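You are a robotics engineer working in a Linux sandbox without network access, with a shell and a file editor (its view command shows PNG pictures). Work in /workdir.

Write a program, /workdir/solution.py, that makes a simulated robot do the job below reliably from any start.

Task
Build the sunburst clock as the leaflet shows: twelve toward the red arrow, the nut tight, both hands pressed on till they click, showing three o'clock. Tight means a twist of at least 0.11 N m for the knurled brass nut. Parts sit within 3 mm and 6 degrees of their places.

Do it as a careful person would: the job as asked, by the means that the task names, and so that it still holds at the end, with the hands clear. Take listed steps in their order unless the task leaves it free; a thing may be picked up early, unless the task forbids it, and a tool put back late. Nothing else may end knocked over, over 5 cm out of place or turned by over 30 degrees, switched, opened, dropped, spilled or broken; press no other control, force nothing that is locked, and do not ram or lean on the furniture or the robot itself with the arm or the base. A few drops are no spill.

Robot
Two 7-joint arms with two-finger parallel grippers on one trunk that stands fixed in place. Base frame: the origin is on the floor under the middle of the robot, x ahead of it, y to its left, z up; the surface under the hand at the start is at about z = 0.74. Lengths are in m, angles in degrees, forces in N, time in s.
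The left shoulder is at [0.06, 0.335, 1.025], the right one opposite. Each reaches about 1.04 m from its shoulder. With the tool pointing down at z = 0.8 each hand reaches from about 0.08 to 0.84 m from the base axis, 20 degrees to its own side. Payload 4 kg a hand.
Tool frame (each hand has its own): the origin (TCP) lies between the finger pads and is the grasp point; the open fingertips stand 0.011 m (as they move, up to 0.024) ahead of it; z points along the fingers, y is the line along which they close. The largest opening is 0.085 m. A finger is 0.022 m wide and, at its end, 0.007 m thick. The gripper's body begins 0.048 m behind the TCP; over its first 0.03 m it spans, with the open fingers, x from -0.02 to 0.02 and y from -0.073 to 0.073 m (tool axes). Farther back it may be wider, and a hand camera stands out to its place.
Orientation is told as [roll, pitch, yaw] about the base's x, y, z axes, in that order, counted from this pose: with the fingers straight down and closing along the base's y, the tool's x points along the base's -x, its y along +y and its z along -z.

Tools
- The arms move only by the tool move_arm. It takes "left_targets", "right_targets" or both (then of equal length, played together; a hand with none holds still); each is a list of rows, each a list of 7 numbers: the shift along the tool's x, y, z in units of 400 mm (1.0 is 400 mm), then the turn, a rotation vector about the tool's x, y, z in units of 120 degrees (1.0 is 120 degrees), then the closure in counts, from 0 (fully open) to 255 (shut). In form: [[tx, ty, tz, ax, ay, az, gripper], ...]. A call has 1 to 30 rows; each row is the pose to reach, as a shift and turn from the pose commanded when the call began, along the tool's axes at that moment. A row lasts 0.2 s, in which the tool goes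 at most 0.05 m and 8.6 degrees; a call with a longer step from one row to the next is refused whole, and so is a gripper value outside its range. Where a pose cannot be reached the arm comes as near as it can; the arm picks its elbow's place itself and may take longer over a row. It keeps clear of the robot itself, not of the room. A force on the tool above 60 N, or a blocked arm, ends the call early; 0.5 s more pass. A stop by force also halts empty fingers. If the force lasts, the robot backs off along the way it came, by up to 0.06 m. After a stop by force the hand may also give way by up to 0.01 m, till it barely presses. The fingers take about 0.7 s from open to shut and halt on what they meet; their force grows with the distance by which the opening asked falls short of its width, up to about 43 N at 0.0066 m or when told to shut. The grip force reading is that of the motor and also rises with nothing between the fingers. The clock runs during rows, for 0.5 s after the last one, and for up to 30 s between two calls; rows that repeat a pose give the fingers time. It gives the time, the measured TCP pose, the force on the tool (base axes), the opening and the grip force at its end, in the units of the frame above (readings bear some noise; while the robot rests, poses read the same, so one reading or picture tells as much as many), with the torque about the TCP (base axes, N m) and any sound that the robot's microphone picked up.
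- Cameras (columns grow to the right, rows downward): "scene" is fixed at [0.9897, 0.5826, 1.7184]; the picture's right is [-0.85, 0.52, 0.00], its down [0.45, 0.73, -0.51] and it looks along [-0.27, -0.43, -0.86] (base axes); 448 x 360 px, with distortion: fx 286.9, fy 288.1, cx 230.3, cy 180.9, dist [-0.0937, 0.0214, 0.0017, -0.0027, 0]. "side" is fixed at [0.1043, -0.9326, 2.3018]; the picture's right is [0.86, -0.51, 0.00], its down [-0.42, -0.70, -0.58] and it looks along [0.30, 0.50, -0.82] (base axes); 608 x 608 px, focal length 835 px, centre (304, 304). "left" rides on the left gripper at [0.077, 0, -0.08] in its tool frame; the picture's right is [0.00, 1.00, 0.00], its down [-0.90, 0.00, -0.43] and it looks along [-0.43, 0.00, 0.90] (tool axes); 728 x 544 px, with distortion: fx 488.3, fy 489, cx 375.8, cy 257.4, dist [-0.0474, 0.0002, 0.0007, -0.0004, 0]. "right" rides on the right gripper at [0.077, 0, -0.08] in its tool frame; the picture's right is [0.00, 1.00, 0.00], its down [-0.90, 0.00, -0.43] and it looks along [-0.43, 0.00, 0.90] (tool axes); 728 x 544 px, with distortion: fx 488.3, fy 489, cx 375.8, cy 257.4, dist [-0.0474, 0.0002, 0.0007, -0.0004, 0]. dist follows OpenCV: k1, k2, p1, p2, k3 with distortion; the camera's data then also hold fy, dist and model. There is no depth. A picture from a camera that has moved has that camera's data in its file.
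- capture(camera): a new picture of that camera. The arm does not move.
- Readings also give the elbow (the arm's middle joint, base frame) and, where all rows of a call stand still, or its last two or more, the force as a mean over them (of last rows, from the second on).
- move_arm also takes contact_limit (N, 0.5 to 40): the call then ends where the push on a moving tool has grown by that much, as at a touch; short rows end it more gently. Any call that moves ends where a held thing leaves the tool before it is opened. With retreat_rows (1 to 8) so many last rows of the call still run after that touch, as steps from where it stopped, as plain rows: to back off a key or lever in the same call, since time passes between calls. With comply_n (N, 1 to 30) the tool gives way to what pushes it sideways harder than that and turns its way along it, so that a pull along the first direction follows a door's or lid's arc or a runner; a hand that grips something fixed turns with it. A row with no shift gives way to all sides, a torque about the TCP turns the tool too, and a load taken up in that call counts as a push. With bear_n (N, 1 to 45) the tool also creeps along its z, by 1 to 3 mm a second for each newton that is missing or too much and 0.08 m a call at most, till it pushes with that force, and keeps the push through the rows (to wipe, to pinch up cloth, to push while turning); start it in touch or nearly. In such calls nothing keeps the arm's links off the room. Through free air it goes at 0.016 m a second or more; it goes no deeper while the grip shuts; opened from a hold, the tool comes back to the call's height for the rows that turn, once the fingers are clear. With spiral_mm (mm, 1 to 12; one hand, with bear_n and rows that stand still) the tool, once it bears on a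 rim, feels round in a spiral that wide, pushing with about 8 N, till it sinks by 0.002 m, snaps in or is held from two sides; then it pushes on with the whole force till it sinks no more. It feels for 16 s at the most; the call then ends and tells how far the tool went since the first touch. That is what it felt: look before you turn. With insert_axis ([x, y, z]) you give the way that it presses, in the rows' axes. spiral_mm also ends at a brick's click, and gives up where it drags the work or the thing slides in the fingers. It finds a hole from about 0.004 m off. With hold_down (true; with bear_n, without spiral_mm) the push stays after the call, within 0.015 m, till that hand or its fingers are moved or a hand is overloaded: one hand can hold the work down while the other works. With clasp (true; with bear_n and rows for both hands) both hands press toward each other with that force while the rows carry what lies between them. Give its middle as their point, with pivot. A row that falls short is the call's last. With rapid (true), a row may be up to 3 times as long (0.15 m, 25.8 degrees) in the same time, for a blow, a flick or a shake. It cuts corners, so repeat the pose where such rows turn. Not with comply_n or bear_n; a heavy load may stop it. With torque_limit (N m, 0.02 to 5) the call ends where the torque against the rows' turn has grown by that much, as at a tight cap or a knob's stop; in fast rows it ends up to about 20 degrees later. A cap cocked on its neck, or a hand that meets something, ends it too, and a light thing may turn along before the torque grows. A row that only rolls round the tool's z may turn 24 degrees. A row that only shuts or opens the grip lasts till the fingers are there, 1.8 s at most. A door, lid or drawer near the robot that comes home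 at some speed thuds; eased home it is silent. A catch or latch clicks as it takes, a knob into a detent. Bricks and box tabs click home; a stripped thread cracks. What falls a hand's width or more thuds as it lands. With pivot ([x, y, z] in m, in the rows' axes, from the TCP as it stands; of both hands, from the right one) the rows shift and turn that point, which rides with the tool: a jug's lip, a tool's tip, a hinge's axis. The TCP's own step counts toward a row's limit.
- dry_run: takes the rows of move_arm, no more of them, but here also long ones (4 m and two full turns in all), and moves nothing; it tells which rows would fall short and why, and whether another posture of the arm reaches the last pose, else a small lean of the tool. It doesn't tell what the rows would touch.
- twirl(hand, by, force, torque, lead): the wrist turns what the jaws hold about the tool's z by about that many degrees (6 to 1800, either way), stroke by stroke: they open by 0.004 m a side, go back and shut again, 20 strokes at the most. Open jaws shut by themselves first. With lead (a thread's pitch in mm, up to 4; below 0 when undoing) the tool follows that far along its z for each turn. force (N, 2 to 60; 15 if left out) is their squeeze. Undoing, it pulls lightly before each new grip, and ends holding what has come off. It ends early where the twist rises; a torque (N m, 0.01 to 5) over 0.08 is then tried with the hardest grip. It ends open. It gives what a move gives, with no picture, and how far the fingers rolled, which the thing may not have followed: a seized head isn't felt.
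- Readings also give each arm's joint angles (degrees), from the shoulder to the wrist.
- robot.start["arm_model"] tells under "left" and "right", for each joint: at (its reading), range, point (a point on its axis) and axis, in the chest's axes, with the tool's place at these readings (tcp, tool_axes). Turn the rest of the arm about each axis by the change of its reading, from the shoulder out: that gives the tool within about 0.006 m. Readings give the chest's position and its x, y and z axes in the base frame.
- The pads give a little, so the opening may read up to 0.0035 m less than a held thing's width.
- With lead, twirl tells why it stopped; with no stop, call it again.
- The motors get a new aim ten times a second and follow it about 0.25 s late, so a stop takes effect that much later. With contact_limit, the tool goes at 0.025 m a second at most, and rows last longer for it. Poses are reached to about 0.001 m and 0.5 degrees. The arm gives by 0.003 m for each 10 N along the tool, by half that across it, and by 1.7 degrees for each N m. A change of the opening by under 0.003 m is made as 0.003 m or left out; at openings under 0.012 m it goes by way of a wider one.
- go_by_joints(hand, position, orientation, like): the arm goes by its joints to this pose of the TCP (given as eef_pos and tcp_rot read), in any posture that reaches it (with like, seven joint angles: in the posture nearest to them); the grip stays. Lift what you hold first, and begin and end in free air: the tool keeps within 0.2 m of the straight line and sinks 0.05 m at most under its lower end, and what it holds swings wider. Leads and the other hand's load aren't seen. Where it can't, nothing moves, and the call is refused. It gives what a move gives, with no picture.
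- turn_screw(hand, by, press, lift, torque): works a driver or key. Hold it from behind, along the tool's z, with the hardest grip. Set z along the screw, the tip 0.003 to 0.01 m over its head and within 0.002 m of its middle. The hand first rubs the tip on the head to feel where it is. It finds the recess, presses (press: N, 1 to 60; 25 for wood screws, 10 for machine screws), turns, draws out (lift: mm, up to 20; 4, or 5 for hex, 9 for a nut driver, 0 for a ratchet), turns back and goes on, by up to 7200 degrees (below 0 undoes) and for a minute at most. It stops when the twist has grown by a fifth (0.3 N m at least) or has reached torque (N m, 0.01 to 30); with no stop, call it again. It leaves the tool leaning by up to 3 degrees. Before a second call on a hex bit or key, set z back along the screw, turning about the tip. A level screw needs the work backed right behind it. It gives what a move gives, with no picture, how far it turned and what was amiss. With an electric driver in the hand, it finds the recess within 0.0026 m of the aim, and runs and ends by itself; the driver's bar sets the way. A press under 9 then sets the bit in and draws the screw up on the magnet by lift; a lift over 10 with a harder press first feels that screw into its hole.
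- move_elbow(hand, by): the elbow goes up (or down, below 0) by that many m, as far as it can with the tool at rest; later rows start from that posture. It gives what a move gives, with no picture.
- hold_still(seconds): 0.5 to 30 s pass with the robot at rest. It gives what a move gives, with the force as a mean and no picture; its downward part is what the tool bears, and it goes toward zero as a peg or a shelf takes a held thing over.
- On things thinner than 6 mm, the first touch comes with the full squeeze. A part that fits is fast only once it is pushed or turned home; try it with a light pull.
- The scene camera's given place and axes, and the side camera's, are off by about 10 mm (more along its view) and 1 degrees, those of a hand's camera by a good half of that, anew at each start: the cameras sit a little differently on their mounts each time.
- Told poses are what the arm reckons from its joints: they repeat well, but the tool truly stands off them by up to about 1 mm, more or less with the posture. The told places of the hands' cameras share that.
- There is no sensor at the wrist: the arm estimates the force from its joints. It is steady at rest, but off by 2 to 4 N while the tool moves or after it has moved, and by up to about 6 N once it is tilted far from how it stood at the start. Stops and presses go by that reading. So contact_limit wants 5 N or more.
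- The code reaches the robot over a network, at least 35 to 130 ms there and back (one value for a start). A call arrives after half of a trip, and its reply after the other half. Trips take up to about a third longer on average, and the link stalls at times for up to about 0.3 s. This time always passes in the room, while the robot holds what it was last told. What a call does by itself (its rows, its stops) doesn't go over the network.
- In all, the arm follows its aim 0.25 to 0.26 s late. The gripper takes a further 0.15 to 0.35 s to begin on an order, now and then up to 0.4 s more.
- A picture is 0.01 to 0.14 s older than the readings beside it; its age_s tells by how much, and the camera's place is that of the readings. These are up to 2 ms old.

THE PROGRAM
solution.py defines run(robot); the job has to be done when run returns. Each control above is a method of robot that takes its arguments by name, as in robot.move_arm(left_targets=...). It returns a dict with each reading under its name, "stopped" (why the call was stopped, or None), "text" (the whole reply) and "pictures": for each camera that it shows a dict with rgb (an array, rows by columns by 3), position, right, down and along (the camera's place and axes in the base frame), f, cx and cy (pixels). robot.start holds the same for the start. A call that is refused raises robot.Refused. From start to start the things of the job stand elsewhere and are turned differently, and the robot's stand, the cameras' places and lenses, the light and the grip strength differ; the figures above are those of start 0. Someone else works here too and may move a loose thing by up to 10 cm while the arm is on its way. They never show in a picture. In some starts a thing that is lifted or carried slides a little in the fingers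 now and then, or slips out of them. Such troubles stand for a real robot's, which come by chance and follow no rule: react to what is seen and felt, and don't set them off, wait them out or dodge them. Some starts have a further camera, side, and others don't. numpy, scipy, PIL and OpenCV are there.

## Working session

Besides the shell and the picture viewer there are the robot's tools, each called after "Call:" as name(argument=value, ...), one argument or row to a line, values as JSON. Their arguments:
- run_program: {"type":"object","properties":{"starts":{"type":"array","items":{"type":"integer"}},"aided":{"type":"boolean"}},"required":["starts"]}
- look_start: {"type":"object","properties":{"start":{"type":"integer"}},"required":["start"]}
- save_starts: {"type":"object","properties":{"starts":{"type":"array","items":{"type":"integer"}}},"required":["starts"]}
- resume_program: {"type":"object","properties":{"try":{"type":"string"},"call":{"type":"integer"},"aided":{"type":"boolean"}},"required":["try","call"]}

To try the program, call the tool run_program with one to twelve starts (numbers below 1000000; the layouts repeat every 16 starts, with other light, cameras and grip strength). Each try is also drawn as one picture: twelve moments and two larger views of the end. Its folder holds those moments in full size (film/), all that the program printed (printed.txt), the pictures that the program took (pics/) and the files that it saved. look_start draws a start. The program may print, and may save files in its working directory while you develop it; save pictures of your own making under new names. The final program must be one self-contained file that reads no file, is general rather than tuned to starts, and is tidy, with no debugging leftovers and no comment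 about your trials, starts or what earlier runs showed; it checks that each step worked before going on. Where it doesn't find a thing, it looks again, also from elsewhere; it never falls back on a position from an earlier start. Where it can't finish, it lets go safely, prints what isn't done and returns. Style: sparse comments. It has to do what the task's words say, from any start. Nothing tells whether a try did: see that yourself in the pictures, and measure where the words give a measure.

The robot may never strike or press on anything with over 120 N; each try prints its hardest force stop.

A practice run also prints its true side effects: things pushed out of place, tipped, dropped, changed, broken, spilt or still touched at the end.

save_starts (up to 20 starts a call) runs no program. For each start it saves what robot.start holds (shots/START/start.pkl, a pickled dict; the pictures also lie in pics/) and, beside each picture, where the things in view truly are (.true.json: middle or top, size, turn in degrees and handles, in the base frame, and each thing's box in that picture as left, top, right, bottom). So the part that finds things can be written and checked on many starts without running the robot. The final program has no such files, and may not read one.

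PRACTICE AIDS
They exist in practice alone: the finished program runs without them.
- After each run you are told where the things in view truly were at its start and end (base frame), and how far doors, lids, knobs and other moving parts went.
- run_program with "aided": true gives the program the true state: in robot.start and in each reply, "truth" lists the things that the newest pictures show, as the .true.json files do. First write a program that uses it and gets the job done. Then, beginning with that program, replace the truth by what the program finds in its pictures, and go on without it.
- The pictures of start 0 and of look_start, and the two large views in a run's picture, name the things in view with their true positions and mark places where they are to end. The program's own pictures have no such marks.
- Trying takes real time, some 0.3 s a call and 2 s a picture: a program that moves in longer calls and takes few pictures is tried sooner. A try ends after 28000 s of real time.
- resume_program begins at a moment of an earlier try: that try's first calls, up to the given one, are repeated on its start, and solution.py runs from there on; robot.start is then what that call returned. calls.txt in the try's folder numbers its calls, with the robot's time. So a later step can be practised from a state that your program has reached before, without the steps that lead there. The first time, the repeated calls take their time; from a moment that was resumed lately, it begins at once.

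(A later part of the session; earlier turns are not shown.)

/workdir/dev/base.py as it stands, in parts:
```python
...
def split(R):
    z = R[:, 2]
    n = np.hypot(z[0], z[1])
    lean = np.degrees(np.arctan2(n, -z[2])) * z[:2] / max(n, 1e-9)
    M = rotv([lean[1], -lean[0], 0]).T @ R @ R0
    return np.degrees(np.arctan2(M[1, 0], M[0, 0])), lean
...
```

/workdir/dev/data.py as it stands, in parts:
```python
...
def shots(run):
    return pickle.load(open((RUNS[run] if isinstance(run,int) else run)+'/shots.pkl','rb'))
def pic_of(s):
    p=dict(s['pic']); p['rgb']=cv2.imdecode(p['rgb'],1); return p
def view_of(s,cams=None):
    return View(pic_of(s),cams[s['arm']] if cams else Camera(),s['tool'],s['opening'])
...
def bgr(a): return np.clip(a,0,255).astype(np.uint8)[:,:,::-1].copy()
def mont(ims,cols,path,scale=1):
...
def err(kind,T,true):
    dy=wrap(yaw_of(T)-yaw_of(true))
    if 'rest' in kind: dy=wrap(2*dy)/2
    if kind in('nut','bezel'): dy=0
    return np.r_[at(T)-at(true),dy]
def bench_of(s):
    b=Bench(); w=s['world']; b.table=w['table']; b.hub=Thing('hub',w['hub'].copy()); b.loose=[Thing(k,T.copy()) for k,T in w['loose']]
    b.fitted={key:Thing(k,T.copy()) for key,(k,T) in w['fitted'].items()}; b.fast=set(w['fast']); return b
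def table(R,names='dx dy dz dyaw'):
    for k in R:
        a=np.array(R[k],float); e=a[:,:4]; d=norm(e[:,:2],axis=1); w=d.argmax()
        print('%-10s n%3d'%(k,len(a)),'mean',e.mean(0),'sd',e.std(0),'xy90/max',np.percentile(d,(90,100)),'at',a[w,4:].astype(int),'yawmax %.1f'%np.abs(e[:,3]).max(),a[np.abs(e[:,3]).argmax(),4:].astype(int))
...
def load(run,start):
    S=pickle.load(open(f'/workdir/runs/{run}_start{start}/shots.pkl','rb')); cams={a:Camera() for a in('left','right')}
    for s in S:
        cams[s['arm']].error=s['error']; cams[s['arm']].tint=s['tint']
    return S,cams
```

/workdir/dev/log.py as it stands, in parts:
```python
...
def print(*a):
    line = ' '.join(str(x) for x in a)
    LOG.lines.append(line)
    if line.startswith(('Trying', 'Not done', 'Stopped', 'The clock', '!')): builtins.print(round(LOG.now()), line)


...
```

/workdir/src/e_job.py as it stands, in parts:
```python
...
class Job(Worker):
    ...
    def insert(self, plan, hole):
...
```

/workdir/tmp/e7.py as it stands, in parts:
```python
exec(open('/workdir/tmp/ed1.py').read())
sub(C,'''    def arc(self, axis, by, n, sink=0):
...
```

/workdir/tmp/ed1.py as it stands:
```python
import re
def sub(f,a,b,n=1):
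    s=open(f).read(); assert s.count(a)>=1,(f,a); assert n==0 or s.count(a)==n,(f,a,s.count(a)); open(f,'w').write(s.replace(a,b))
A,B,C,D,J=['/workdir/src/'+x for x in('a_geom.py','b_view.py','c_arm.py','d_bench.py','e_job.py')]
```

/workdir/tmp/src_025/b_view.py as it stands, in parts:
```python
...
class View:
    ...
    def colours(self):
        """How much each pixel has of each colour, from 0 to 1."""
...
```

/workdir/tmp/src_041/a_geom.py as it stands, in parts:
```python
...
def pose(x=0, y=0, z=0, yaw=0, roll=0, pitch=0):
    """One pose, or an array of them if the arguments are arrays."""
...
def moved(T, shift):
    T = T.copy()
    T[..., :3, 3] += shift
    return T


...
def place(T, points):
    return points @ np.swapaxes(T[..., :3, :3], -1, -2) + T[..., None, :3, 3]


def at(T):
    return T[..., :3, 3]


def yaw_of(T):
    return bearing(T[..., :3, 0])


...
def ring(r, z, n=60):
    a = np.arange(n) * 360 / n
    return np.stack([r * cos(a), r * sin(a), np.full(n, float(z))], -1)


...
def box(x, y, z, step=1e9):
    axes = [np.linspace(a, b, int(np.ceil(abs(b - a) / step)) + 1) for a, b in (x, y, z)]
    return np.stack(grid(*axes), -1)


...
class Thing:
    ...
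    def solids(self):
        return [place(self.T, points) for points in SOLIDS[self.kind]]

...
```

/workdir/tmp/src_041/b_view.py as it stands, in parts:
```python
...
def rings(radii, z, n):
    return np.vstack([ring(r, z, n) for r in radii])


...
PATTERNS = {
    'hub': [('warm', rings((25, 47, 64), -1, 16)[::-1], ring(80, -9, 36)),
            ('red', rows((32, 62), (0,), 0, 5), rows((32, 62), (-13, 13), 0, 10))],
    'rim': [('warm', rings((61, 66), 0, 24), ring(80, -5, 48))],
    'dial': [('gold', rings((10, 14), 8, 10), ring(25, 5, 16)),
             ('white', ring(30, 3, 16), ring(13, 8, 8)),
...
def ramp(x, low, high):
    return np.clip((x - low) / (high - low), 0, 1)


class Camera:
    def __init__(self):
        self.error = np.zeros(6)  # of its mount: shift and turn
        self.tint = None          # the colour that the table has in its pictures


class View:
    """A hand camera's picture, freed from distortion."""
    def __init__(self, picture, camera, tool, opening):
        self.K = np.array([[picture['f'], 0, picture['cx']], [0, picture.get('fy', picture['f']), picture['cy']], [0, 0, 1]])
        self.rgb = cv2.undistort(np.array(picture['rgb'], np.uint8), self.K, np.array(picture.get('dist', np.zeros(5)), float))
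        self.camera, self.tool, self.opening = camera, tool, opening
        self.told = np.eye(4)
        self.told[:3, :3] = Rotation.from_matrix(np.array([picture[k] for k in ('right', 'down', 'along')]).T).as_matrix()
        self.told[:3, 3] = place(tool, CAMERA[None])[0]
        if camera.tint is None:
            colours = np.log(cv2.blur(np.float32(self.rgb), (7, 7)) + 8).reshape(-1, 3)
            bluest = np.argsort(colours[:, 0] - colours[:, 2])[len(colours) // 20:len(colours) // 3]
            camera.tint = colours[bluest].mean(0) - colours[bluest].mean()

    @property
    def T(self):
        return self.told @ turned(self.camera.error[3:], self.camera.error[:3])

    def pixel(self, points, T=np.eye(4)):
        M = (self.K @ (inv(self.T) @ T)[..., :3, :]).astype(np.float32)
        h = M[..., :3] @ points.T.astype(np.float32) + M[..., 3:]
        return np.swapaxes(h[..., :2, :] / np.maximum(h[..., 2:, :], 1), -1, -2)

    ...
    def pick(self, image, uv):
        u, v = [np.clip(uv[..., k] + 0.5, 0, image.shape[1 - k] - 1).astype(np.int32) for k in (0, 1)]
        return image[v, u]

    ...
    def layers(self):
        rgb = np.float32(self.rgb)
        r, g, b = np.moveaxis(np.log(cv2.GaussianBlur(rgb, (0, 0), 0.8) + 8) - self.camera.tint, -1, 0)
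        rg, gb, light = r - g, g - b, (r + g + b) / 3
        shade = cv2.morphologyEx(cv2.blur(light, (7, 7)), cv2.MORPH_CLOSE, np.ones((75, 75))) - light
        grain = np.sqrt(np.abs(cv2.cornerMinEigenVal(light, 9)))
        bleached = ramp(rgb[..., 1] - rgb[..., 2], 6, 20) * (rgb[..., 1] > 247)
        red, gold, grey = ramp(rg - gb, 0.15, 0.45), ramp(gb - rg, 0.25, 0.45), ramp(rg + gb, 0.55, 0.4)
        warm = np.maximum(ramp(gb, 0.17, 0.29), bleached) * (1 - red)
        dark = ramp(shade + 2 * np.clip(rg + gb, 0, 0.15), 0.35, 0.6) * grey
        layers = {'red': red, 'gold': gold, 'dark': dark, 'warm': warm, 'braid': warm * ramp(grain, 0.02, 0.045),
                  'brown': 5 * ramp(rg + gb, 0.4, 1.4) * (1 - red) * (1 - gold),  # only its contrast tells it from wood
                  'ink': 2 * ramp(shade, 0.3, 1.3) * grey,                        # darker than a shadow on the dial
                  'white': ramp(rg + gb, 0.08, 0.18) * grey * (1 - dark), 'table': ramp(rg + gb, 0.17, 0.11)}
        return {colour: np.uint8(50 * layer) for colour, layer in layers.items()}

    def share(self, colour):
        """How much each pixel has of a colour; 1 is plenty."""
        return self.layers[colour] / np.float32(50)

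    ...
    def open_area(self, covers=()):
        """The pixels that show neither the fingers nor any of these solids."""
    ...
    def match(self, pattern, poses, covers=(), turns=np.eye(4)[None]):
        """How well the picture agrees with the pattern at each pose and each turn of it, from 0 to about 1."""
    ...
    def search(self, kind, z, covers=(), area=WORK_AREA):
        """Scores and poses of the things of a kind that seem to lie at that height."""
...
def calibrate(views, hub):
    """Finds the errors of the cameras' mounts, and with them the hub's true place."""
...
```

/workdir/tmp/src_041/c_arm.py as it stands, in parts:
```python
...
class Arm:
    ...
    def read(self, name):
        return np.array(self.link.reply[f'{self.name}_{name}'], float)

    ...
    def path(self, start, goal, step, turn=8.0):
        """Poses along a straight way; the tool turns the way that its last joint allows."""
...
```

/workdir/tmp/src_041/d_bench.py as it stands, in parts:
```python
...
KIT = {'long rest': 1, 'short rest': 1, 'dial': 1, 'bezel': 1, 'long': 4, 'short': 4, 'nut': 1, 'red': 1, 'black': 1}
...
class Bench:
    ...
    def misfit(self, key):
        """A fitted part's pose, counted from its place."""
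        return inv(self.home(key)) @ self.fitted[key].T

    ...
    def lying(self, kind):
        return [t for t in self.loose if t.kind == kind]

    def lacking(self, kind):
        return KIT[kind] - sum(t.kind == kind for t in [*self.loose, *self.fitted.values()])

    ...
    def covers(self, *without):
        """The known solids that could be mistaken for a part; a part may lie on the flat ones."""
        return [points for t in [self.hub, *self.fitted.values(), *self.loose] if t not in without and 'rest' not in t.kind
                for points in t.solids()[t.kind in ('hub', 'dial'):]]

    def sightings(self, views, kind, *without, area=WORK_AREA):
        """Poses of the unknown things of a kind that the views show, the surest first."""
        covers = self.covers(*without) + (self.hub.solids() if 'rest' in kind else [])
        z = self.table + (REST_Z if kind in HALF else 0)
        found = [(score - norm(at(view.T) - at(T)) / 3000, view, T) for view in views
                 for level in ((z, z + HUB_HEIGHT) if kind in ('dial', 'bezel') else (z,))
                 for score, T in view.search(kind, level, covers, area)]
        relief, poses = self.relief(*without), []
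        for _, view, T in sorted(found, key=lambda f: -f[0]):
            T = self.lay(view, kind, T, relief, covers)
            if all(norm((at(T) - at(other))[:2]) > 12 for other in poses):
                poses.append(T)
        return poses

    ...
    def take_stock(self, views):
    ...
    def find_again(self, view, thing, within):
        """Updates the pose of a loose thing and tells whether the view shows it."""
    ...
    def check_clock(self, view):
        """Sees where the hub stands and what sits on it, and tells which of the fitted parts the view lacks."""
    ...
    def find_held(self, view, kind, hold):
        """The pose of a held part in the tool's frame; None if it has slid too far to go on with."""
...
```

Call:
save_starts(
  starts=[1039,1040,1041,1042,1043,1044,1045,1046,1047,1048,1049,1050,1051,1052,1053,1054,1055,1056,1057,1058],
)

```text
shots/1039: start.pkl, pics/000_scene.true.json, pics/000_right.true.json, pics/000_left.true.json, pics/000_side.true.json
shots/1040: start.pkl, pics/000_scene.true.json, pics/000_right.true.json, pics/000_left.true.json, pics/000_side.true.json
shots/1041: start.pkl, pics/000_scene.true.json, pics/000_right.true.json, pics/000_left.true.json, pics/000_side.true.json
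shots/1042: start.pkl, pics/000_scene.true.json, pics/000_right.true.json, pics/000_left.true.json, pics/000_side.true.json
shots/1043: start.pkl, pics/000_scene.true.json, pics/000_right.true.json, pics/000_left.true.json, pics/000_side.true.json
shots/1044: start.pkl, pics/000_scene.true.json, pics/000_right.true.json, pics/000_left.true.json, pics/000_side.true.json
shots/1045: start.pkl, pics/000_scene.true.json, pics/000_right.true.json, pics/000_left.true.json, pics/000_side.true.json
shots/1046: start.pkl, pics/000_scene.true.json, pics/000_right.true.json, pics/000_left.true.json, pics/000_side.true.json
shots/1047: start.pkl, pics/000_scene.true.json, pics/000_right.true.json, pics/000_left.true.json, pics/000_side.true.json
shots/1048: start.pkl, pics/000_scene.true.json, pics/000_right.true.json, pics/000_left.true.json, pics/000_side.true.json
shots/1049: start.pkl, pics/000_scene.true.json, pics/000_right.true.json, pics/000_left.true.json, pics/000_side.true.json
shots/1050: start.pkl, pics/000_scene.true.json, pics/000_right.true.json, pics/000_left.true.json, pics/000_side.true.json
shots/1051: start.pkl, pics/000_scene.true.json, pics/000_right.true.json, pics/000_left.true.json, pics/000_side.true.json
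shots/1052: start.pkl, pics/000_scene.true.json, pics/000_right.true.json, pics/000_left.true.json, pics/000_side.true.json
shots/1053: start.pkl, pics/000_scene.true.json, pics/000_right.true.json, pics/000_left.true.json, pics/000_side.true.json
shots/1054: start.pkl, pics/000_scene.true.json, pics/000_right.true.json, pics/000_left.true.json, pics/000_side.true.json
shots/1055: start.pkl, pics/000_scene.true.json, pics/000_right.true.json, pics/000_left.true.json, pics/000_side.true.json
shots/1056: start.pkl, pics/000_scene.true.json, pics/000_right.true.json, pics/000_left.true.json, pics/000_side.true.json
shots/1057: start.pkl, pics/000_scene.true.json, pics/000_right.true.json, pics/000_left.true.json, pics/000_side.true.json
shots/1058: start.pkl, pics/000_scene.true.json, pics/000_right.true.json, pics/000_left.true.json, pics/000_side.true.json
```

```bash
cd /workdir && cat > dev/expo.py <<'EOF'
exec(open('/workdir/dev/data.py').read())
R=[]
for d in sorted(glob.glob('/workdir/shots/*/start.pkl')):
    i=int(d.split('/')[-2]); st=pickle.load(open(d,'rb'))
    for a in('left','right'):
        rgb=np.asarray(st['pictures'][a]['rgb']); c=cv2.blur(np.float32(rgb),(7,7))[:380].reshape(-1,3)
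        L=np.log(c+8); bl=np.argsort(L[:,0]-L[:,2])[len(L)//20:len(L)//3]
        m=c[bl].mean(0); R.append((m[0],m[1],m[2],(c[:,2]>252).mean(),(c.min(1)>250).mean(),i,a[0]))
R.sort(key=lambda r:-r[0]-r[1])
print(len(R))
for r in R[:16]+R[-5:]: print('%d%s %3.0f %3.0f %3.0f blue clipped %.2f white %.2f'%(r[5],r[6],*r[:5]))
print(np.percentile([r[1] for r in R],(5,25,50,75,90,95)))
EOF
python3 dev/expo.py
```

```text
232
165r 228 249 252 blue clipped 0.78 white 0.49
1048r 223 246 252 blue clipped 0.68 white 0.32
1053l 188 215 239 blue clipped 0.25 white 0.12
1r 189 209 237 blue clipped 0.03 white 0.00
1035l 183 214 244 blue clipped 0.39 white 0.15
108r 184 207 240 blue clipped 0.21 white 0.09
135r 188 201 219 blue clipped 0.02 white 0.03
10l 186 201 226 blue clipped 0.02 white 0.02
105r 181 205 236 blue clipped 0.13 white 0.07
7r 184 199 222 blue clipped 0.05 white 0.01
114l 180 202 224 blue clipped 0.21 white 0.07
9r 178 202 236 blue clipped 0.15 white 0.07
1052r 176 202 234 blue clipped 0.08 white 0.06
102l 178 199 222 blue clipped 0.00 white 0.00
1008l 177 200 231 blue clipped 0.06 white 0.03
101r 176 200 239 blue clipped 0.16 white 0.02
2l 124 141 163 blue clipped 0.00 white 0.00
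1025r 124 139 156 blue clipped 0.00 white 0.00
134r 124 137 159 blue clipped 0.00 white 0.00
1022r 121 136 159 blue clipped 0.00 white 0.00
1039l 117 131 153 blue clipped 0.00 white 0.00
[146.61 162.06 174.08 185.55 195.12 201.43]
```

```bash
cd /workdir && cat > tmp/t.py <<'EOF'
exec(open('/workdir/dev/data.py').read())
S,cams=load('044',165)
print([(i,s['arm'][0]) for i,s in enumerate(S) if s['tag']=='prepare'])
# compare colours of the same table points seen by both cameras from similar places
L=[view_of(S[i],cams) for i in range(4,16) if S[i]['arm']=='left']; R=[view_of(S[i],cams) for i in range(4,16) if S[i]['arm']=='right']
P=np.vstack([box((600,880),(-100,200),(740,740),4),place(pose(745,50,778),np.vstack([ring(r,0) for r in range(10,66,3)]))])
a,b=view_of(S[36],cams),view_of(S[41],cams)
ca,cb=[v.pick(cv2.blur(v.rgb,(3,3)),v.pixel(P)).astype(float) for v in(a,b)]
ok=a.pick(a.open_area(),a.pixel(P))&b.pick(b.open_area(),b.pixel(P))
for k in range(3): print(k,[(int(x),int(y)) for x,y in zip(*[np.percentile(c[ok,k],(0.2,1,2,5,10,20,35,50,70,90)) for c in(ca,cb)])])
ims=[]
for i,arm in((165,'left'),(165,'right'),(1048,'left'),(1048,'right'),(1053,'left'),(1053,'right')):
    st=pickle.load(open(f'/workdir/shots/{i}/start.pkl','rb')); im=np.asarray(st['pictures'][arm]['rgb']); ims.append(bgr(im)); print(i,arm,'finger',im[500:530,30:60].mean((0,1)),im[480:500,110:130].mean((0,1)))
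mont([ims[k] for k in(0,2,4,1,3,5)],3,'/workdir/v/a.png',0.6)
EOF
python3 tmp/t.py
```

```text
[(4, 'r'), (5, 'r'), (6, 'r'), (7, 'r'), (8, 'r'), (9, 'r'), (10, 'l'), (11, 'l'), (12, 'l'), (13, 'l'), (14, 'l'), (15, 'l')]
0 [(68, 123), (78, 144), (87, 157), (107, 187), (116, 207), (123, 222), (136, 236), (142, 251), (198, 255), (212, 255)]
1 [(70, 127), (85, 153), (93, 171), (117, 202), (133, 229), (141, 252), (155, 254), (162, 255), (176, 255), (196, 255)]
2 [(47, 92), (61, 115), (73, 130), (104, 189), (132, 237), (144, 254), (160, 254), (168, 255), (182, 255), (193, 255)]
165 left finger [48.68 50.22 53.96] [43.05 45.77 50.17]
165 right finger [150.03 153.22 165.07] [84.38 87.12 94.8 ]
1048 left finger [61.05 62.79 67.41] [47.   49.09 53.37]
1048 right finger [100.4   98.96  99.62] [81.55 81.72 84.05]
1053 left finger [85.   85.67 86.32] [69.91 71.25 71.14]
1053 right finger [63.82 64.06 64.18] [51.35 52.23 52.26]
```

View /workdir/v/a.png

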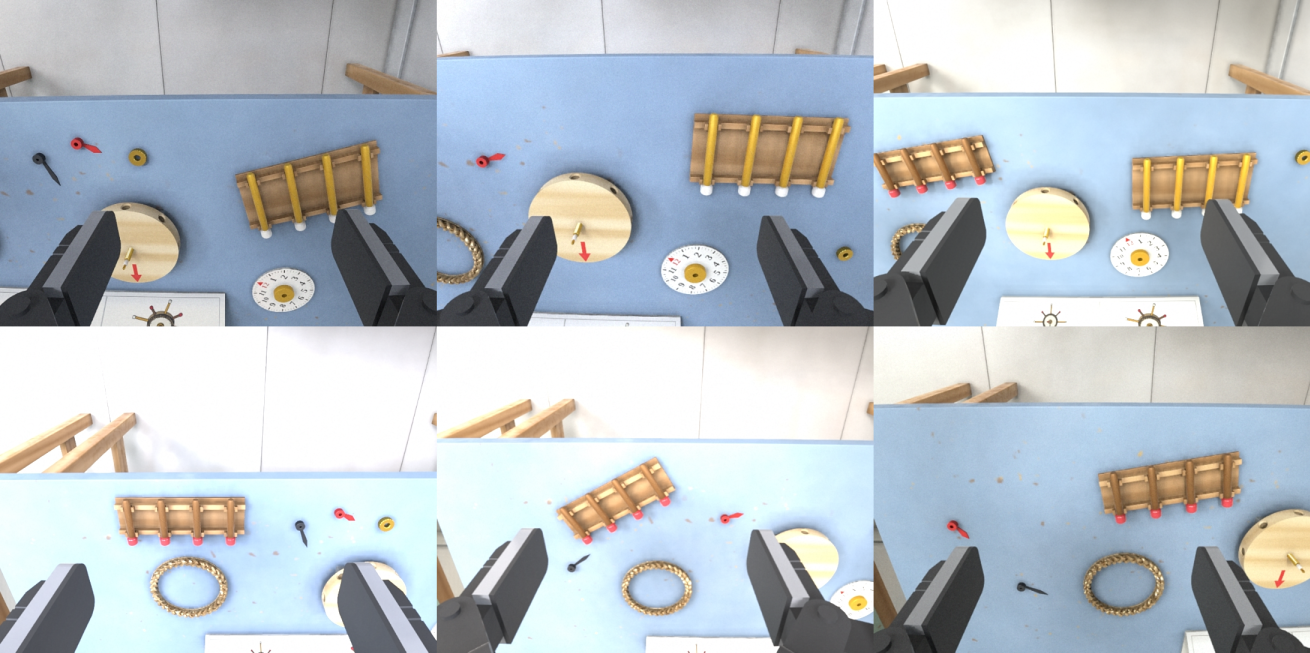

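```bash
cd /workdir && cat > tmp/t.py <<'EOF'
exec(open('/workdir/dev/data.py').read())
R=collections.defaultdict(list)
for d in sorted(glob.glob('/workdir/shots/*/start.pkl')):
    i=int(d.split('/')[-2]); st=pickle.load(open(d,'rb'))
    for a,p in st['pictures'].items():
        rgb=np.float32(p['rgb']); g=rgb.mean(2)
        noise=np.median(np.abs(g-cv2.GaussianBlur(g,(0,0),1.5)))
        s=cv2.GaussianBlur(g,(0,0),0.7); b=cv2.GaussianBlur(g,(0,0),2.5)
        sharp=np.percentile(np.hypot(*np.gradient(s)),99.7)/np.percentile(np.hypot(*np.gradient(b)),99.7)
        R['hand' if a in('left','right') else a].append((np.median(g),noise,sharp,np.log(rgb[...,0].mean()/rgb[...,2].mean()),np.percentile(g,0.5),i+(0.5 if a=='right' else 0)))
for a in R:
    A=np.array(R[a]); print(a,len(A))
    for k,n in enumerate(('level','noise','sharp','cast','black')):
        o=np.argsort(A[:,k]); print('  ',n,' '.join('%.2f(%g)'%(A[j,k],A[j,5]) for j in o[:3]),'| %.2f |'%np.median(A[:,k]),' '.join('%.2f(%g)'%(A[j,k],A[j,5]) for j in o[-4:]))
S,cams=load('044',165)
b=bench_of(S[20]); b.loose=[]
for i in range(4):
    v=view_of(S[i],cams); print(i,[(round(float(s),2),at(T).round(),round(float(yaw_of(T)))) for s,T in v.search('short rest',740,b.covers()+b.hub.solids())])
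EOF
python3 tmp/t.py
```

```text
scene 116
   level 106.67(103) 120.33(1021) 132.67(1006) | 166.67 | 200.67(0) 201.33(1040) 201.33(112) 209.67(124)
   noise 0.61(1018) 0.63(1054) 0.65(13) | 1.06 | 1.80(1004) 1.84(1045) 1.85(104) 2.00(1056)
   sharp 2.11(1013) 2.18(1054) 2.22(1018) | 2.50 | 2.92(1055) 2.93(134) 2.94(1045) 2.98(165)
   cast -0.24(10) -0.22(165) -0.18(1030) | -0.06 | 0.05(122) 0.06(1025) 0.13(132) 0.15(126)
   black 19.00(103) 24.67(1042) 25.33(1041) | 37.50 | 55.67(1050) 57.00(108) 65.00(124) 65.33(1040)
hand 232
   level 129.33(1039) 131.00(1025.5) 132.00(1022.5) | 171.67 | 215.67(1035) 215.67(1053) 244.00(1048.5) 246.33(165.5)
   noise 0.42(165.5) 0.45(1035) 0.47(1016) | 0.84 | 1.58(1025) 1.59(132) 1.61(1043) 1.64(1048)
   sharp 1.86(117) 1.88(1006.5) 1.90(128) | 2.33 | 2.82(125) 2.85(1023) 2.87(1009) 2.91(1044)
   cast -0.28(1011.5) -0.25(1051.5) -0.22(0.5) | -0.08 | 0.08(1045) 0.10(1026.5) 0.10(13) 0.17(125.5)
   black 29.00(1046) 31.00(1054) 31.67(1058) | 45.83 | 67.00(6.5) 70.00(1048.5) 71.67(101.5) 85.33(165.5)
side 116
   level 119.67(1047) 122.33(1014) 124.00(124) | 162.00 | 187.33(1018) 188.33(1006) 192.67(132) 194.33(1012)
   noise 0.53(1014) 0.53(110) 0.56(117) | 0.95 | 1.76(1010) 1.79(102) 1.84(124) 1.88(1013)
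   sharp 2.32(108) 2.34(1011) 2.34(1048) | 2.86 | 3.94(1016) 3.98(1052) 4.07(1045) 4.48(131)
   cast -0.23(131) -0.21(116) -0.17(124) | -0.04 | 0.05(1) 0.07(1043) 0.08(1055) 0.12(102)
   black 14.67(1013) 15.67(1004) 16.00(1035) | 33.50 | 52.00(109) 52.33(1032) 54.67(126) 55.00(1018)
0 [(0.36, array([673., 316., 740.]), 15)]
1 [(0.51, array([675., 315., 740.]), 15)]
2 [(0.49, array([ 590., -242.,  740.]), 176), (0.37, array([ 592., -291.,  740.]), 0)]
3 [(0.38, array([ 592., -232.,  740.]), 0)]
```

```bash
cd /workdir && cat > tmp/t.py <<'EOF'
exec(open('/workdir/dev/data.py').read())
S,cams=load('044',165); S2,cams2=load('041',149)
T=pose(592,-261,740,0); ims=[]
for s,c in((S[2],cams),(S[3],cams),(S2[2],cams2),(S2[3],cams2)):
    v=view_of(s,c); u,w=v.pixel(at(T)[None])[0].astype(int)
    print([round(float(v.match([p],T[None])[0]),2) for p in PATTERNS['short rest']],[(round(float(s),2),at(T).round()) for s,T in v.search('short rest',740)])
    for im in(bgr(v.rgb),np.dstack([np.uint8(v.share('warm')*200*v.open_area()+40*~v.open_area())]*3)):
        im=cv2.resize(im,None,fx=2,fy=2)
        for col,inner,outer in PATTERNS['short rest']:
            for P,cc in((inner,(0,160,0)),(outer,(255,0,255))):
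                for p in v.pixel(P,T): cv2.circle(im,tuple(int(x) for x in p*2+1),2,cc,-1)
        x0=np.clip(2*u-270,0,1456-540); ims.append(im[2*w-120:2*w+120,x0:x0+540])
mont(ims,2,'/workdir/v/a.png')
EOF
python3 tmp/t.py
```

```text
[0.64, 0.54] [(0.49, array([ 590., -242.,  740.])), (0.37, array([ 592., -291.,  740.]))]
[0.42, 0.27] [(0.38, array([ 592., -232.,  740.]))]
[0.63, 0.94] [(0.72, array([ 592., -261.,  740.])), (0.48, array([ 592., -308.,  740.]))]
[0.97, 0.68] [(0.67, array([ 593., -261.,  740.])), (0.5, array([ 593., -216.,  740.]))]
```

View /workdir/v/a.png

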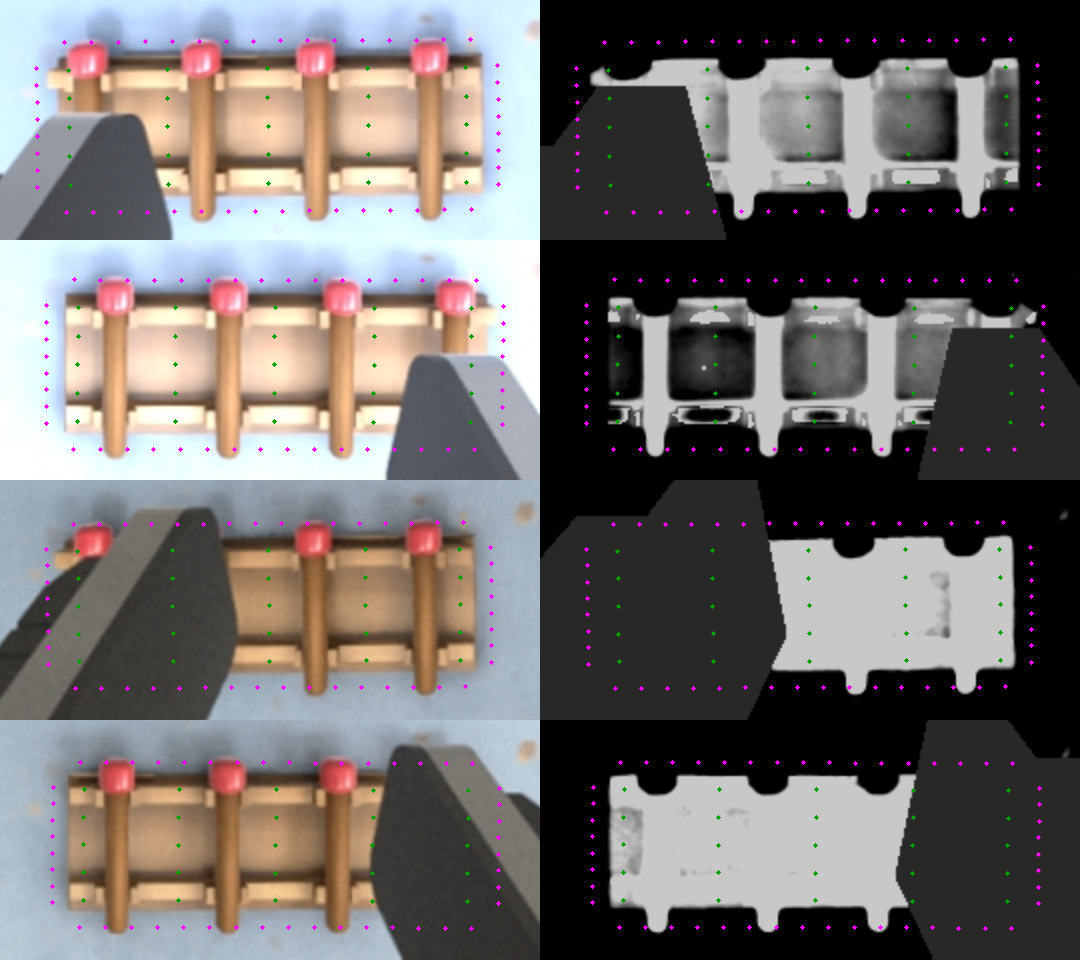

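```bash
cd /workdir && cat > tmp/t.py <<'EOF'
exec(open('/workdir/dev/data.py').read())
R=[]
for d in sorted(glob.glob('/workdir/runs/0[234][145]_start*/shots.pkl')):
    run,start=d.split('/')[-2].split('_start')
    if run not in('025','031','034','041','044'): continue
    S,cams=load(run,start)
    if len(S)<4: continue
    for i in(0,2):
        c=Camera(); v=View(pic_of(S[i]),c,S[i]['tool'],S[i]['opening'])
        m=cv2.erode(np.uint8(~v.open_area()),np.ones((25,25)))>0; m[:200]=0; m[-12:]=0; m[:,:12]=0; m[:,-12:]=0
        L=np.log(cv2.blur(np.float32(v.rgb),(7,7))+8); f=L[m].mean(0); lev=np.exp(f.mean()); f-=f.mean()
        d=c.tint-f; R.append((d[0]-d[1],d[1]-d[2],c.tint[0]-c.tint[1],c.tint[1]-c.tint[2],(v.rgb[...,2]>250).mean(),lev,int(start)+i/4))
R=np.array(R); print(len(R),'mean',R.mean(0),'sd',R.std(0)*100)
print(R[np.argsort(-R[:,4])[:10]]); print(R[np.argsort(R[:,1])[[0,1,2,-3,-2,-1]]])
EOF
python3 tmp/t.py
```

```text
70 mean [ -0.12  -0.12  -0.11  -0.14   0.02  79.76 136.11] sd [   0.89    1.48    3.22    3.46    8.71 1466.58 2337.92]
[[ -0.14  -0.06  -0.14  -0.09   0.69 123.04 165.5 ]
 [ -0.12  -0.12  -0.09  -0.1    0.24  82.49 161.5 ]
 [ -0.13  -0.13  -0.13  -0.11   0.16 117.06 114.  ]
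 [ -0.12  -0.15  -0.13  -0.2    0.05  96.61 167.5 ]
 [ -0.11  -0.11  -0.17  -0.17   0.04  92.68 157.  ]
 [ -0.11  -0.11  -0.14  -0.16   0.04  69.73 157.5 ]
 [ -0.12  -0.13  -0.12  -0.13   0.04  68.82 105.5 ]
 [ -0.11  -0.11  -0.17  -0.19   0.04  94.58 117.  ]
 [ -0.12  -0.11  -0.1   -0.15   0.04  77.14 146.  ]
 [ -0.12  -0.14  -0.14  -0.17   0.03 102.63 117.5 ]]
[[ -0.12  -0.15  -0.11  -0.11   0.02  85.78 114.5 ]
 [ -0.12  -0.15  -0.12  -0.15   0.01  96.15 171.5 ]
 [ -0.12  -0.15  -0.13  -0.2    0.05  96.61 167.5 ]
 [ -0.1   -0.09  -0.11  -0.15   0.01  87.98 110.5 ]
 [ -0.09  -0.09  -0.13  -0.19   0.03 106.91 130.  ]
 [ -0.14  -0.06  -0.14  -0.09   0.69 123.04 165.5 ]]
```

```bash
cd /workdir && cat > tmp/ed.py <<'EOF'
import sys; sys.path.insert(0,'/workdir/tmp')
from ed1 import *
sub(B, '''            colours = np.log(cv2.blur(np.float32(self.rgb), (7, 7)) + 8).reshape(-1, 3)
            bluest = np.argsort(colours[:, 0] - colours[:, 2])[len(colours) // 20:len(colours) // 3]
            camera.tint = colours[bluest].mean(0) - colours[bluest].mean()
''', '''            colours = np.log(cv2.blur(np.float32(self.rgb), (7, 7)) + 8).reshape(-1, 3)
            tint = colours[np.argsort(colours[:, 0] - colours[:, 2])[len(colours) // 20:len(colours) // 3]].mean(0)
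            camera.dazzled = (self.rgb[..., 2] > 250).mean() > 0.3
            if camera.dazzled:  # the grey fingers still show the cast
                tint = np.median(colours[~self.open_area().ravel()], 0) + (-0.12, 0, 0.12)
            camera.tint = tint - tint.mean()
''')
sub(B, '''        self.tint = None          # the colour that the table has in its pictures
''', '''        self.tint = None          # the colour that the table has in its pictures
        self.dazzled = False
''')
sub(B, "'hub': [('warm', rings((25, 47, 64)", "'hub': [('pale', rings((25, 47, 64)")
sub(B, "'rim': [('warm',", "'rim': [('pale',")
sub(B, '''                  'brown': 5''', '''                  'pale': np.maximum(warm, ramp(rgb[..., 0], 245, 252) * (1 - red)),   # wood, even where it is washed out
                  'brown': 5''')
sub(D, '''        covers = self.covers(*without) + (self.hub.solids() if 'rest' in kind else [])
''', '''        covers = self.covers(*without)
        if 'rest' in kind:
            covers += [t.solids()[0] for t in (self.hub, *self.lying('long rest'))]
''')
EOF
python3 tmp/ed.py && cat > dev/t_glare.py <<'EOF'
exec(open('/workdir/dev/data.py').read())
level=float(sys.argv[1]); what=sys.argv[2]; runs=[a.split(':') for a in sys.argv[3:]]
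def views(S,errs,bad):
    cams={a:Camera() for a in('left','right')}; gain={}
    for a,i in(('left',0),('right',2)):
        gain[a]=max(level/np.median(pic_of(S[i])['rgb'][100:380,...,1]),1) if a in bad else 1
        if np.median(pic_of(S[i])['rgb'][100:380,...,1])>235: gain[a]=1
        cams[a].error=errs[a].error
    def get(s):
        p=pic_of(s); p['rgb']=np.uint8(np.clip(p['rgb']*gain[s['arm']],0,255)); return View(p,cams[s['arm']],s['tool'],s['opening'])
    get(S[0]); get(S[2]); return get,cams
R=collections.defaultdict(list)
for run,start in runs:
    S,errs=load(run,start); good,_=views(S,errs,()); bad,bc=views(S,errs,('left','right'))
    if 's' in what:
        first=[s for s in S if s['tag']=='reach_for'][0]; ref=bench_of(first).loose
        for side in((),('left',),('right',)):
            get,cams=views(S,errs,side); V=[get(s) for s in S[:4]]
            hubs=[f for v in V for f in v.search('hub',778)]
            b=bench_of(first); b.fitted={}
            if not hubs or norm(at(max(hubs,key=lambda f:f[0])[1])-at(b.hub.T))>12: print(start,side,'HUB',[(round(float(s),2),at(T).round()) for s,T in hubs])
            b.take_stock(V)
            out=[(t.kind,at(t.T).round()) for t in b.loose if min([norm(at(t.T)-at(r.T)) for r in ref if r.kind==t.kind]+[99])>5]
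            e0={a:c.error.copy() for a,c in cams.items()}
            for c in cams.values(): c.error=np.zeros(6)
            H=calibrate([get(s) for s in S if s['tag']=='prepare'],moved(b.hub.T,(2,2,0)))
            print(start,side,'lack',[k for k in KIT if b.lacking(k)],'off',out,'bare',b.bare.sum()//1000,'cal',*[(cams[a].error-e0[a])[:3].round(1) for a in side])
    for i,s in enumerate(S):
        if s['tag']=='inspect' and 'i' in what:
            res=[]
            for get in(good,bad):
                b=bench_of(s)
                try: m=b.check_clock(get(s))
                except Trouble: m={'HUB'}
                res.append((b,m))
            (a,ma),(b,mb)=res
            if ma!=mb or set(a.fitted)!=set(b.fitted): print(start,i,'missing',ma,mb,set(a.fitted)^set(b.fitted))
            if 'HUB' in mb: continue
            R['hub'+'D'*('dial' in a.fitted)].append([*err('hub',b.hub.T,a.hub.T),int(start),i])
            for k in a.fitted:
                if k in b.fitted and k!='nut': R['on '+a.fitted[k].kind].append([*err(a.fitted[k].kind,b.misfit(k),a.misfit(k)),int(start),i])
        if s['tag']=='reach_for' and 'r' in what:
            res=[]
            for get in(good,bad):
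                b=bench_of(s); t=min([t for t in b.loose if 'rest' not in t.kind],key=lambda t:norm((at(t.T)-at(s['tool']))[:2])-(55 if t.kind=='bezel' else 0))
                res.append((b.find_again(get(s),t,25),t))
            if res[0][0]!=res[1][0]: print(start,i,'again',t.kind,res[0][0],res[1][0])
            elif res[0][0]: R['again '+t.kind].append([*err(t.kind,res[1][1].T,res[0][1].T),int(start),i])
        if s['tag']=='carry' and 'c' in what and s['held']:
            res=[bench_of(s).find_held(get(s),*s['held']) for get in(good,bad)]
            if (res[0] is None)!=(res[1] is None): print(start,i,'held',s['held'][0],res[0] is None,res[1] is None)
            elif res[0] is not None: R['held '+s['held'][0]].append([*err(s['held'][0],res[1],res[0]),int(start),i])
table(dict(sorted(R.items())))
EOF
(time python3 dev/t_glare.py 275 s 044:165 044:160 044:161 044:174 > tmp/g1.txt 2>&1 & python3 dev/t_glare.py 275 irc 044:160 044:161 041:149 044:171 > tmp/g2.txt 2>&1; wait) 2>&1 | grep real; cut -c1-250 tmp/g1.txt tmp/g2.txt
```

```text
real	0m2.215s
Traceback (most recent call last):
  File "/workdir/dev/t_glare.py", line 19, in <module>
    hubs=[f for v in V for f in v.search('hub',778)]
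                                ~~~~~~~~^^^^^^^^^^^
  File "<string>", line 174, in search
  File "<string>", line 130, in share
  File "<string>", line 116, in layers
cv2.error: OpenCV(4.12.0) /io/opencv/modules/imgproc/src/corner.cpp:254: error: (-215:Assertion failed) src.type() == CV_8UC1 || src.type() == CV_32FC1 in function 'cornerEigenValsVecs'

Traceback (most recent call last):
  File "/workdir/dev/t_glare.py", line 46, in <module>
    res.append((b.find_again(get(s),t,25),t))
                ~~~~~~~~~~~~^^^^^^^^^^^^^
  File "<string>", line 121, in find_again
  File "<string>", line 77, in sightings
  File "<string>", line 174, in search
  File "<string>", line 130, in share
  File "<string>", line 116, in layers
cv2.error: OpenCV(4.12.0) /io/opencv/modules/imgproc/src/corner.cpp:254: error: (-215:Assertion failed) src.type() == CV_8UC1 || src.type() == CV_32FC1 in function 'cornerEigenValsVecs'
```

```bash
cd /workdir && sed -i 's/camera.tint = tint - tint.mean()/camera.tint = np.float32(tint - tint.mean())/' src/b_view.py && (time (python3 dev/t_glare.py 275 s 044:165 044:160 044:161 044:174 > tmp/g1.txt 2>&1 & python3 dev/t_glare.py 275 irc 044:160 044:161 041:149 044:171 > tmp/g2.txt 2>&1; wait)) 2>&1 | grep real; cut -c1-250 tmp/g1.txt tmp/g2.txt
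```

```text
real	2m40.253s
165 () lack [] off [('short rest', array([ 588., -261.,  740.])), ('short', array([ 593., -288.,  757.])), ('short', array([ 593., -184.,  757.])), ('short', array([ 593., -236.,  757.])), ('short', array([ 592., -339.,  757.]))] bare 435 cal
165 ('left',) lack [] off [('short rest', array([ 588., -261.,  740.])), ('short', array([ 593., -288.,  757.])), ('short', array([ 593., -184.,  757.])), ('short', array([ 593., -236.,  757.])), ('short', array([ 592., -339.,  757.]))] bare 304 cal 
165 ('right',) lack [] off [('short rest', array([ 588., -261.,  740.])), ('short', array([ 593., -288.,  757.])), ('short', array([ 593., -184.,  757.])), ('short', array([ 593., -236.,  757.])), ('short', array([ 592., -339.,  757.]))] bare 435 cal
160 () lack [] off [] bare 547 cal
160 ('left',) lack [] off [('long rest', array([718., 148., 740.])), ('long', array([708., 277., 747.])), ('nut', array([688., 105., 752.]))] bare 343 cal [-0.1 -0.5  1. ]
160 ('right',) lack ['red'] off [('short rest', array([ 613., -349.,  740.]))] bare 337 cal [ 0.2 -0.7  1.2]
161 () lack [] off [] bare 540 cal
161 ('left',) lack ['long'] off [('long', array([581., 374., 758.]))] bare 468 cal [-0.5 -1.4  1.8]
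161 ('right',) lack [] off [] bare 418 cal [ 0.1 -0.8  0.9]
174 () lack [] off [] bare 534 cal
174 ('left',) lack [] off [] bare 626 cal [-1.1 -0.7  1.3]
174 ('right',) lack [] off [] bare 338 cal [ 0.3 -0.7  1.9]
160 35 held long False True
160 38 again long True False
160 39 held long False True
160 62 again nut True False
161 21 held long False True
161 51 missing set() {180} set()
171 21 held long False True
171 24 held long False True
171 56 again nut True False
171 68 missing set() {'black'} set()
again bezel n  5 mean [ 0.03 -0.02  0.    0.  ] sd [0.06 0.02 0.   0.  ] xy90/max [0.11 0.13] at [149  63] yawmax 0.0 [160  59]
again black n  7 mean [ 0.04  0.01  0.   -0.  ] sd [0.05 0.01 0.   0.01] xy90/max [0.1  0.14] at [160  72] yawmax 0.0 [149  85]
again dial n  4 mean [ 0.09 -0.02  0.   -0.17] sd [0.11 0.12 0.   0.13] xy90/max [0.28 0.31] at [160  55] yawmax 0.4 [160  55]
again long n 16 mean [ 0.14 -0.01  0.    0.03] sd [0.14 0.03 0.   0.05] xy90/max [0.33 0.5 ] at [160  34] yawmax 0.1 [149  32]
again nut  n  3 mean [-0.18  0.07  0.    0.  ] sd [0.21 0.07 0.   0.  ] xy90/max [0.42 0.48] at [149  16] yawmax 0.0 [161  56]
again red  n  4 mean [0.06 0.04 0.   0.25] sd [0.12 0.05 0.   0.07] xy90/max [0.16 0.17] at [149  80] yawmax 0.3 [160  67]
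again short n 16 mean [-0.11 -0.01  0.   -0.09] sd [0.07 0.02 0.   0.09] xy90/max [0.19 0.3 ] at [160  48] yawmax 0.3 [160  41]
held black n  6 mean [-0.07  0.    0.    0.02] sd [0.07 0.   0.   0.02] xy90/max [0.17 0.18] at [149  86] yawmax 0.0 [171  66]
held dial  n  4 mean [ 0.18  0.    0.   -0.06] sd [0.06 0.   0.   0.14] xy90/max [0.24 0.26] at [161  50] yawmax 0.3 [161  50]
held long  n 12 mean [0.04 0.   0.   0.  ] sd [0.55 0.   0.   0.  ] xy90/max [0.72 1.63] at [160  32] yawmax 0.0 [160  20]
held nut   n  5 mean [-0.11  0.    0.    0.  ] sd [0.12 0.   0.   0.  ] xy90/max [0.25 0.29] at [160  63] yawmax 0.0 [160  63]
held red   n  4 mean [-0.04  0.    0.    0.09] sd [0.08 0.   0.   0.18] xy90/max [0.13 0.16] at [171  61] yawmax 0.4 [161  62]
held short n 16 mean [-0.12  0.    0.    0.  ] sd [0.17 0.   0.   0.  ] xy90/max [0.35 0.44] at [149  44] yawmax 0.0 [160  42]
hub        n 57 mean [ 0.43  0.3   0.   -0.4 ] sd [0.59 0.58 0.   0.75] xy90/max [1.33 1.57] at [149  55] yawmax 1.7 [149  41]
hubD       n 56 mean [ 0.09 -0.01  0.    0.02] sd [0.11 0.06 0.   0.21] xy90/max [0.29 0.38] at [161  77] yawmax 1.1 [161  55]
on bezel   n 45 mean [-0.05  0.18  0.    0.  ] sd [0.17 0.21 0.   0.  ] xy90/max [0.54 0.63] at [149  83] yawmax 0.0 [160  60]
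on black   n 12 mean [-0.22  0.03  0.    0.07] sd [0.16 0.1  0.   0.31] xy90/max [0.4  0.42] at [160  75] yawmax 0.8 [161  77]
on dial    n 56 mean [0.03 0.03 0.   0.04] sd [0.13 0.07 0.   0.44] xy90/max [0.2  0.76] at [161  76] yawmax 2.5 [161  77]
on long    n403 mean [0.07 0.22 0.   0.19] sd [0.64 1.07 0.12 0.58] xy90/max [2.19 4.41] at [149  41] yawmax 1.8 [149  41]
on red     n 26 mean [-0.53  0.14  0.   -0.36] sd [0.18 0.13 0.   0.45] xy90/max [0.8  0.86] at [161  77] yawmax 1.8 [161  76]
on short   n307 mean [-0.13  0.03  0.01  0.02] sd [0.5  0.78 0.03 0.58] xy90/max [1.7  3.44] at [149  56] yawmax 1.9 [149  42]
```

```bash
cd /workdir && cat > tmp/t.py <<'EOF'
import sys; sys.argv=['','275','']
exec(open('/workdir/dev/t_glare.py').read())
ims=[]
for run,start,i in(('044',160,0),('044',160,1),('044',160,38),('044',160,62),('044',171,56),('044',171,21),('041',149,41),('044',171,68),('044',160,3)):
    S,errs=load(run,start); bad,_=views(S,errs,('left','right')); ims.append(bgr(bad(S[i]).rgb))
mont(ims,3,'/workdir/v/a.png',0.62)
EOF
python3 tmp/t.py
```

```text
(no output)
```

View /workdir/v/a.png

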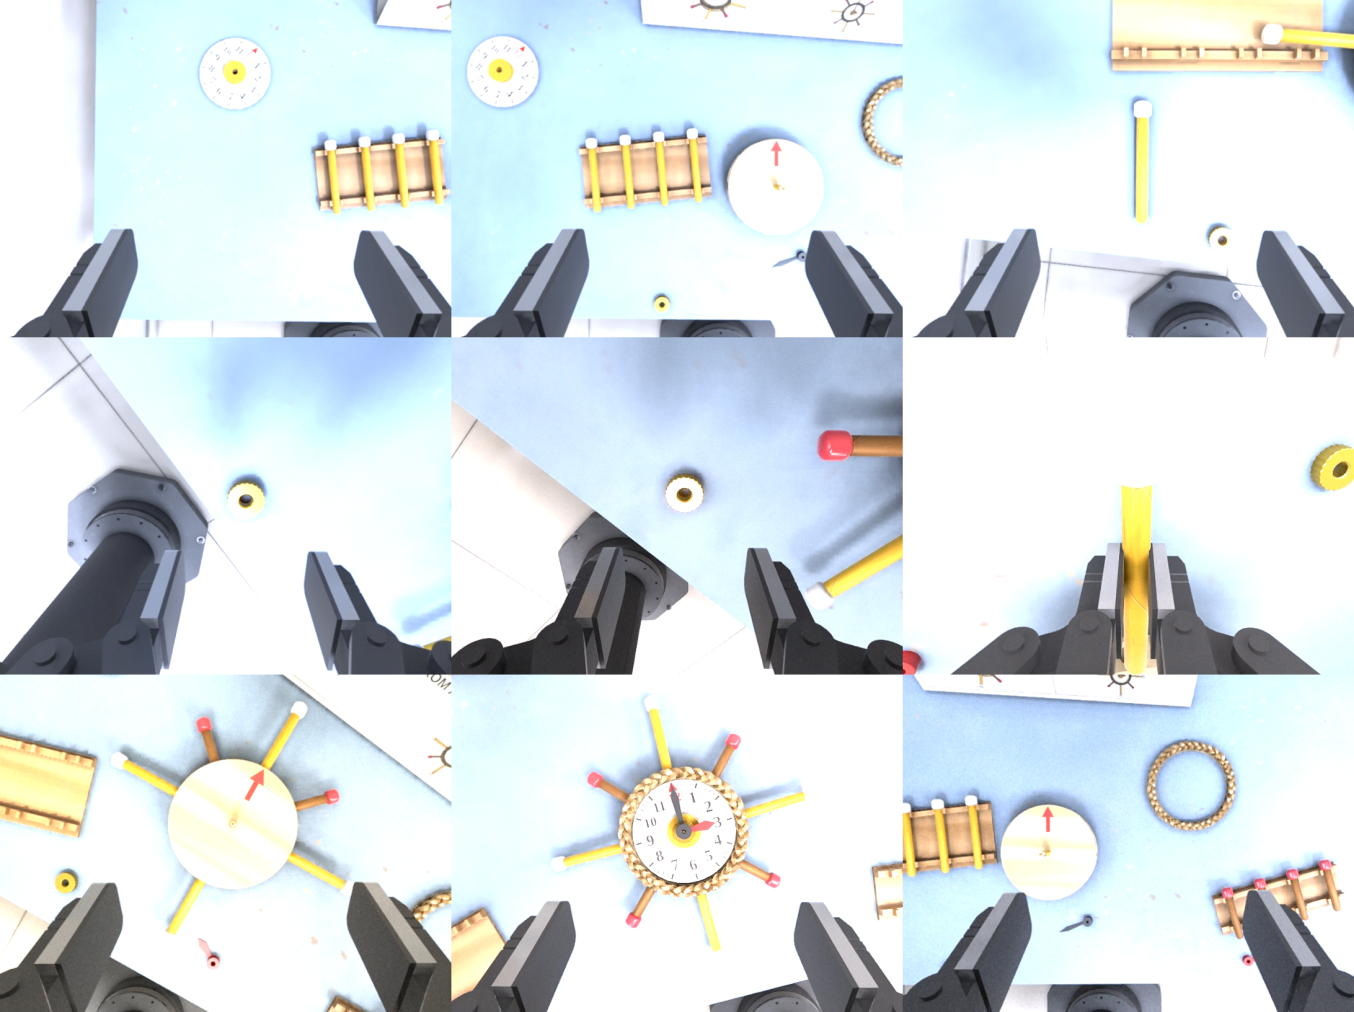

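```bash
cd /workdir && cat > tmp/t.py <<'EOF'
import sys; sys.argv=['','275','']
exec(open('/workdir/dev/t_glare.py').read())
for run,start in(('044',160),('044',161)):
    S,errs=load(run,start); b=bench_of([s for s in S if s['tag']=='reach_for'][0]); ref=b.loose; b.loose=[]
    print([(t.kind,at(t.T).round()) for t in ref if t.kind in('long rest','nut','red')])
    for side in((),('left','right')):
        get,cams=views(S,errs,side); print(start,side,[(c.tint,c.dazzled) for c in cams.values()])
        for kind,z in(('long rest',740),('long',757.5),('nut',740),('red',740)):
            print('  ',kind,[[(round(float(s),2),*at(T)[:2].round().astype(int).tolist()) for s,T in get(S[i]).search(kind,z,b.covers()+b.hub.solids())] for i in range(4)])
EOF
python3 tmp/t.py
```

```text
[('long rest', array([712., 195., 740.])), ('nut', array([506., 169., 740.])), ('red', array([ 519., -306.,  740.]))]
160 () [(array([-0.19, -0.02,  0.21], dtype=float32), np.False_), (array([-0.16, -0.02,  0.17], dtype=float32), np.False_)]
   long rest [[(0.91, 711, 196), (0.41, 713, 157)], [(0.94, 712, 196), (0.44, 718, 157)], [], [(0.61, 712, 197), (0.62, 718, 148)]]
   long [[(0.94, 708, 274), (0.84, 718, 170), (0.85, 723, 118), (0.89, 713, 222)], [(0.97, 708, 274), (0.96, 713, 222), (0.97, 719, 170), (0.97, 724, 119)], [], [(1.0, 725, 119), (0.98, 719, 171)]]
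   nut [[], [(1.0, 506, 169)], [], []]
   red [[], [], [(1.0, 519, -306)], []]
160 ('left', 'right') [(array([-0.2 , -0.02,  0.22], dtype=float32), np.True_), (array([-0.18, -0.02,  0.2 ], dtype=float32), np.True_)]
   long rest [[], [(0.52, 714, 196)], [], [(0.57, 718, 148), (0.55, 712, 197)]]
   long [[(0.6, 709, 274), (0.56, 719, 170), (0.55, 698, 220), (0.5, 709, 116)], [(0.7, 725, 119), (0.74, 714, 222), (0.73, 709, 274), (0.56, 704, 169)], [], [(1.0, 725, 119), (1.0, 719, 171)]]
   nut [[], [], [], []]
   red [[], [], [], []]
[('long rest', array([600., 397., 741.])), ('nut', array([580., 164., 741.])), ('red', array([ 675., -396.,  741.]))]
161 () [(array([-0.12, -0.  ,  0.12], dtype=float32), np.False_), (array([-0.09, -0.  ,  0.1 ], dtype=float32), np.False_)]
   long rest [[(0.88, 600, 397)], [(0.54, 600, 393)], [], []]
   long [[(0.92, 620, 472), (0.89, 608, 421), (0.9, 596, 371), (0.9, 584, 320)], [(0.88, 620, 472)], [], []]
   nut [[], [(1.0, 580, 164)], [], []]
   red [[], [], [(1.0, 675, -396), (0.74, 654, -406)], [(0.97, 674, -397)]]
161 ('left', 'right') [(array([-0.11, -0.  ,  0.12], dtype=float32), np.True_), (array([-0.1 , -0.  ,  0.11], dtype=float32), np.True_)]
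   long rest [[(0.86, 600, 397)], [(0.53, 600, 393)], [], []]
   long [[(0.8, 621, 472), (0.7, 608, 421), (0.44, 581, 374)], [(0.83, 620, 472)], [], []]
   nut [[], [(1.0, 580, 164)], [], []]
   red [[], [], [(1.0, 675, -396), (0.72, 655, -406)], [(1.0, 674, -397)]]
```

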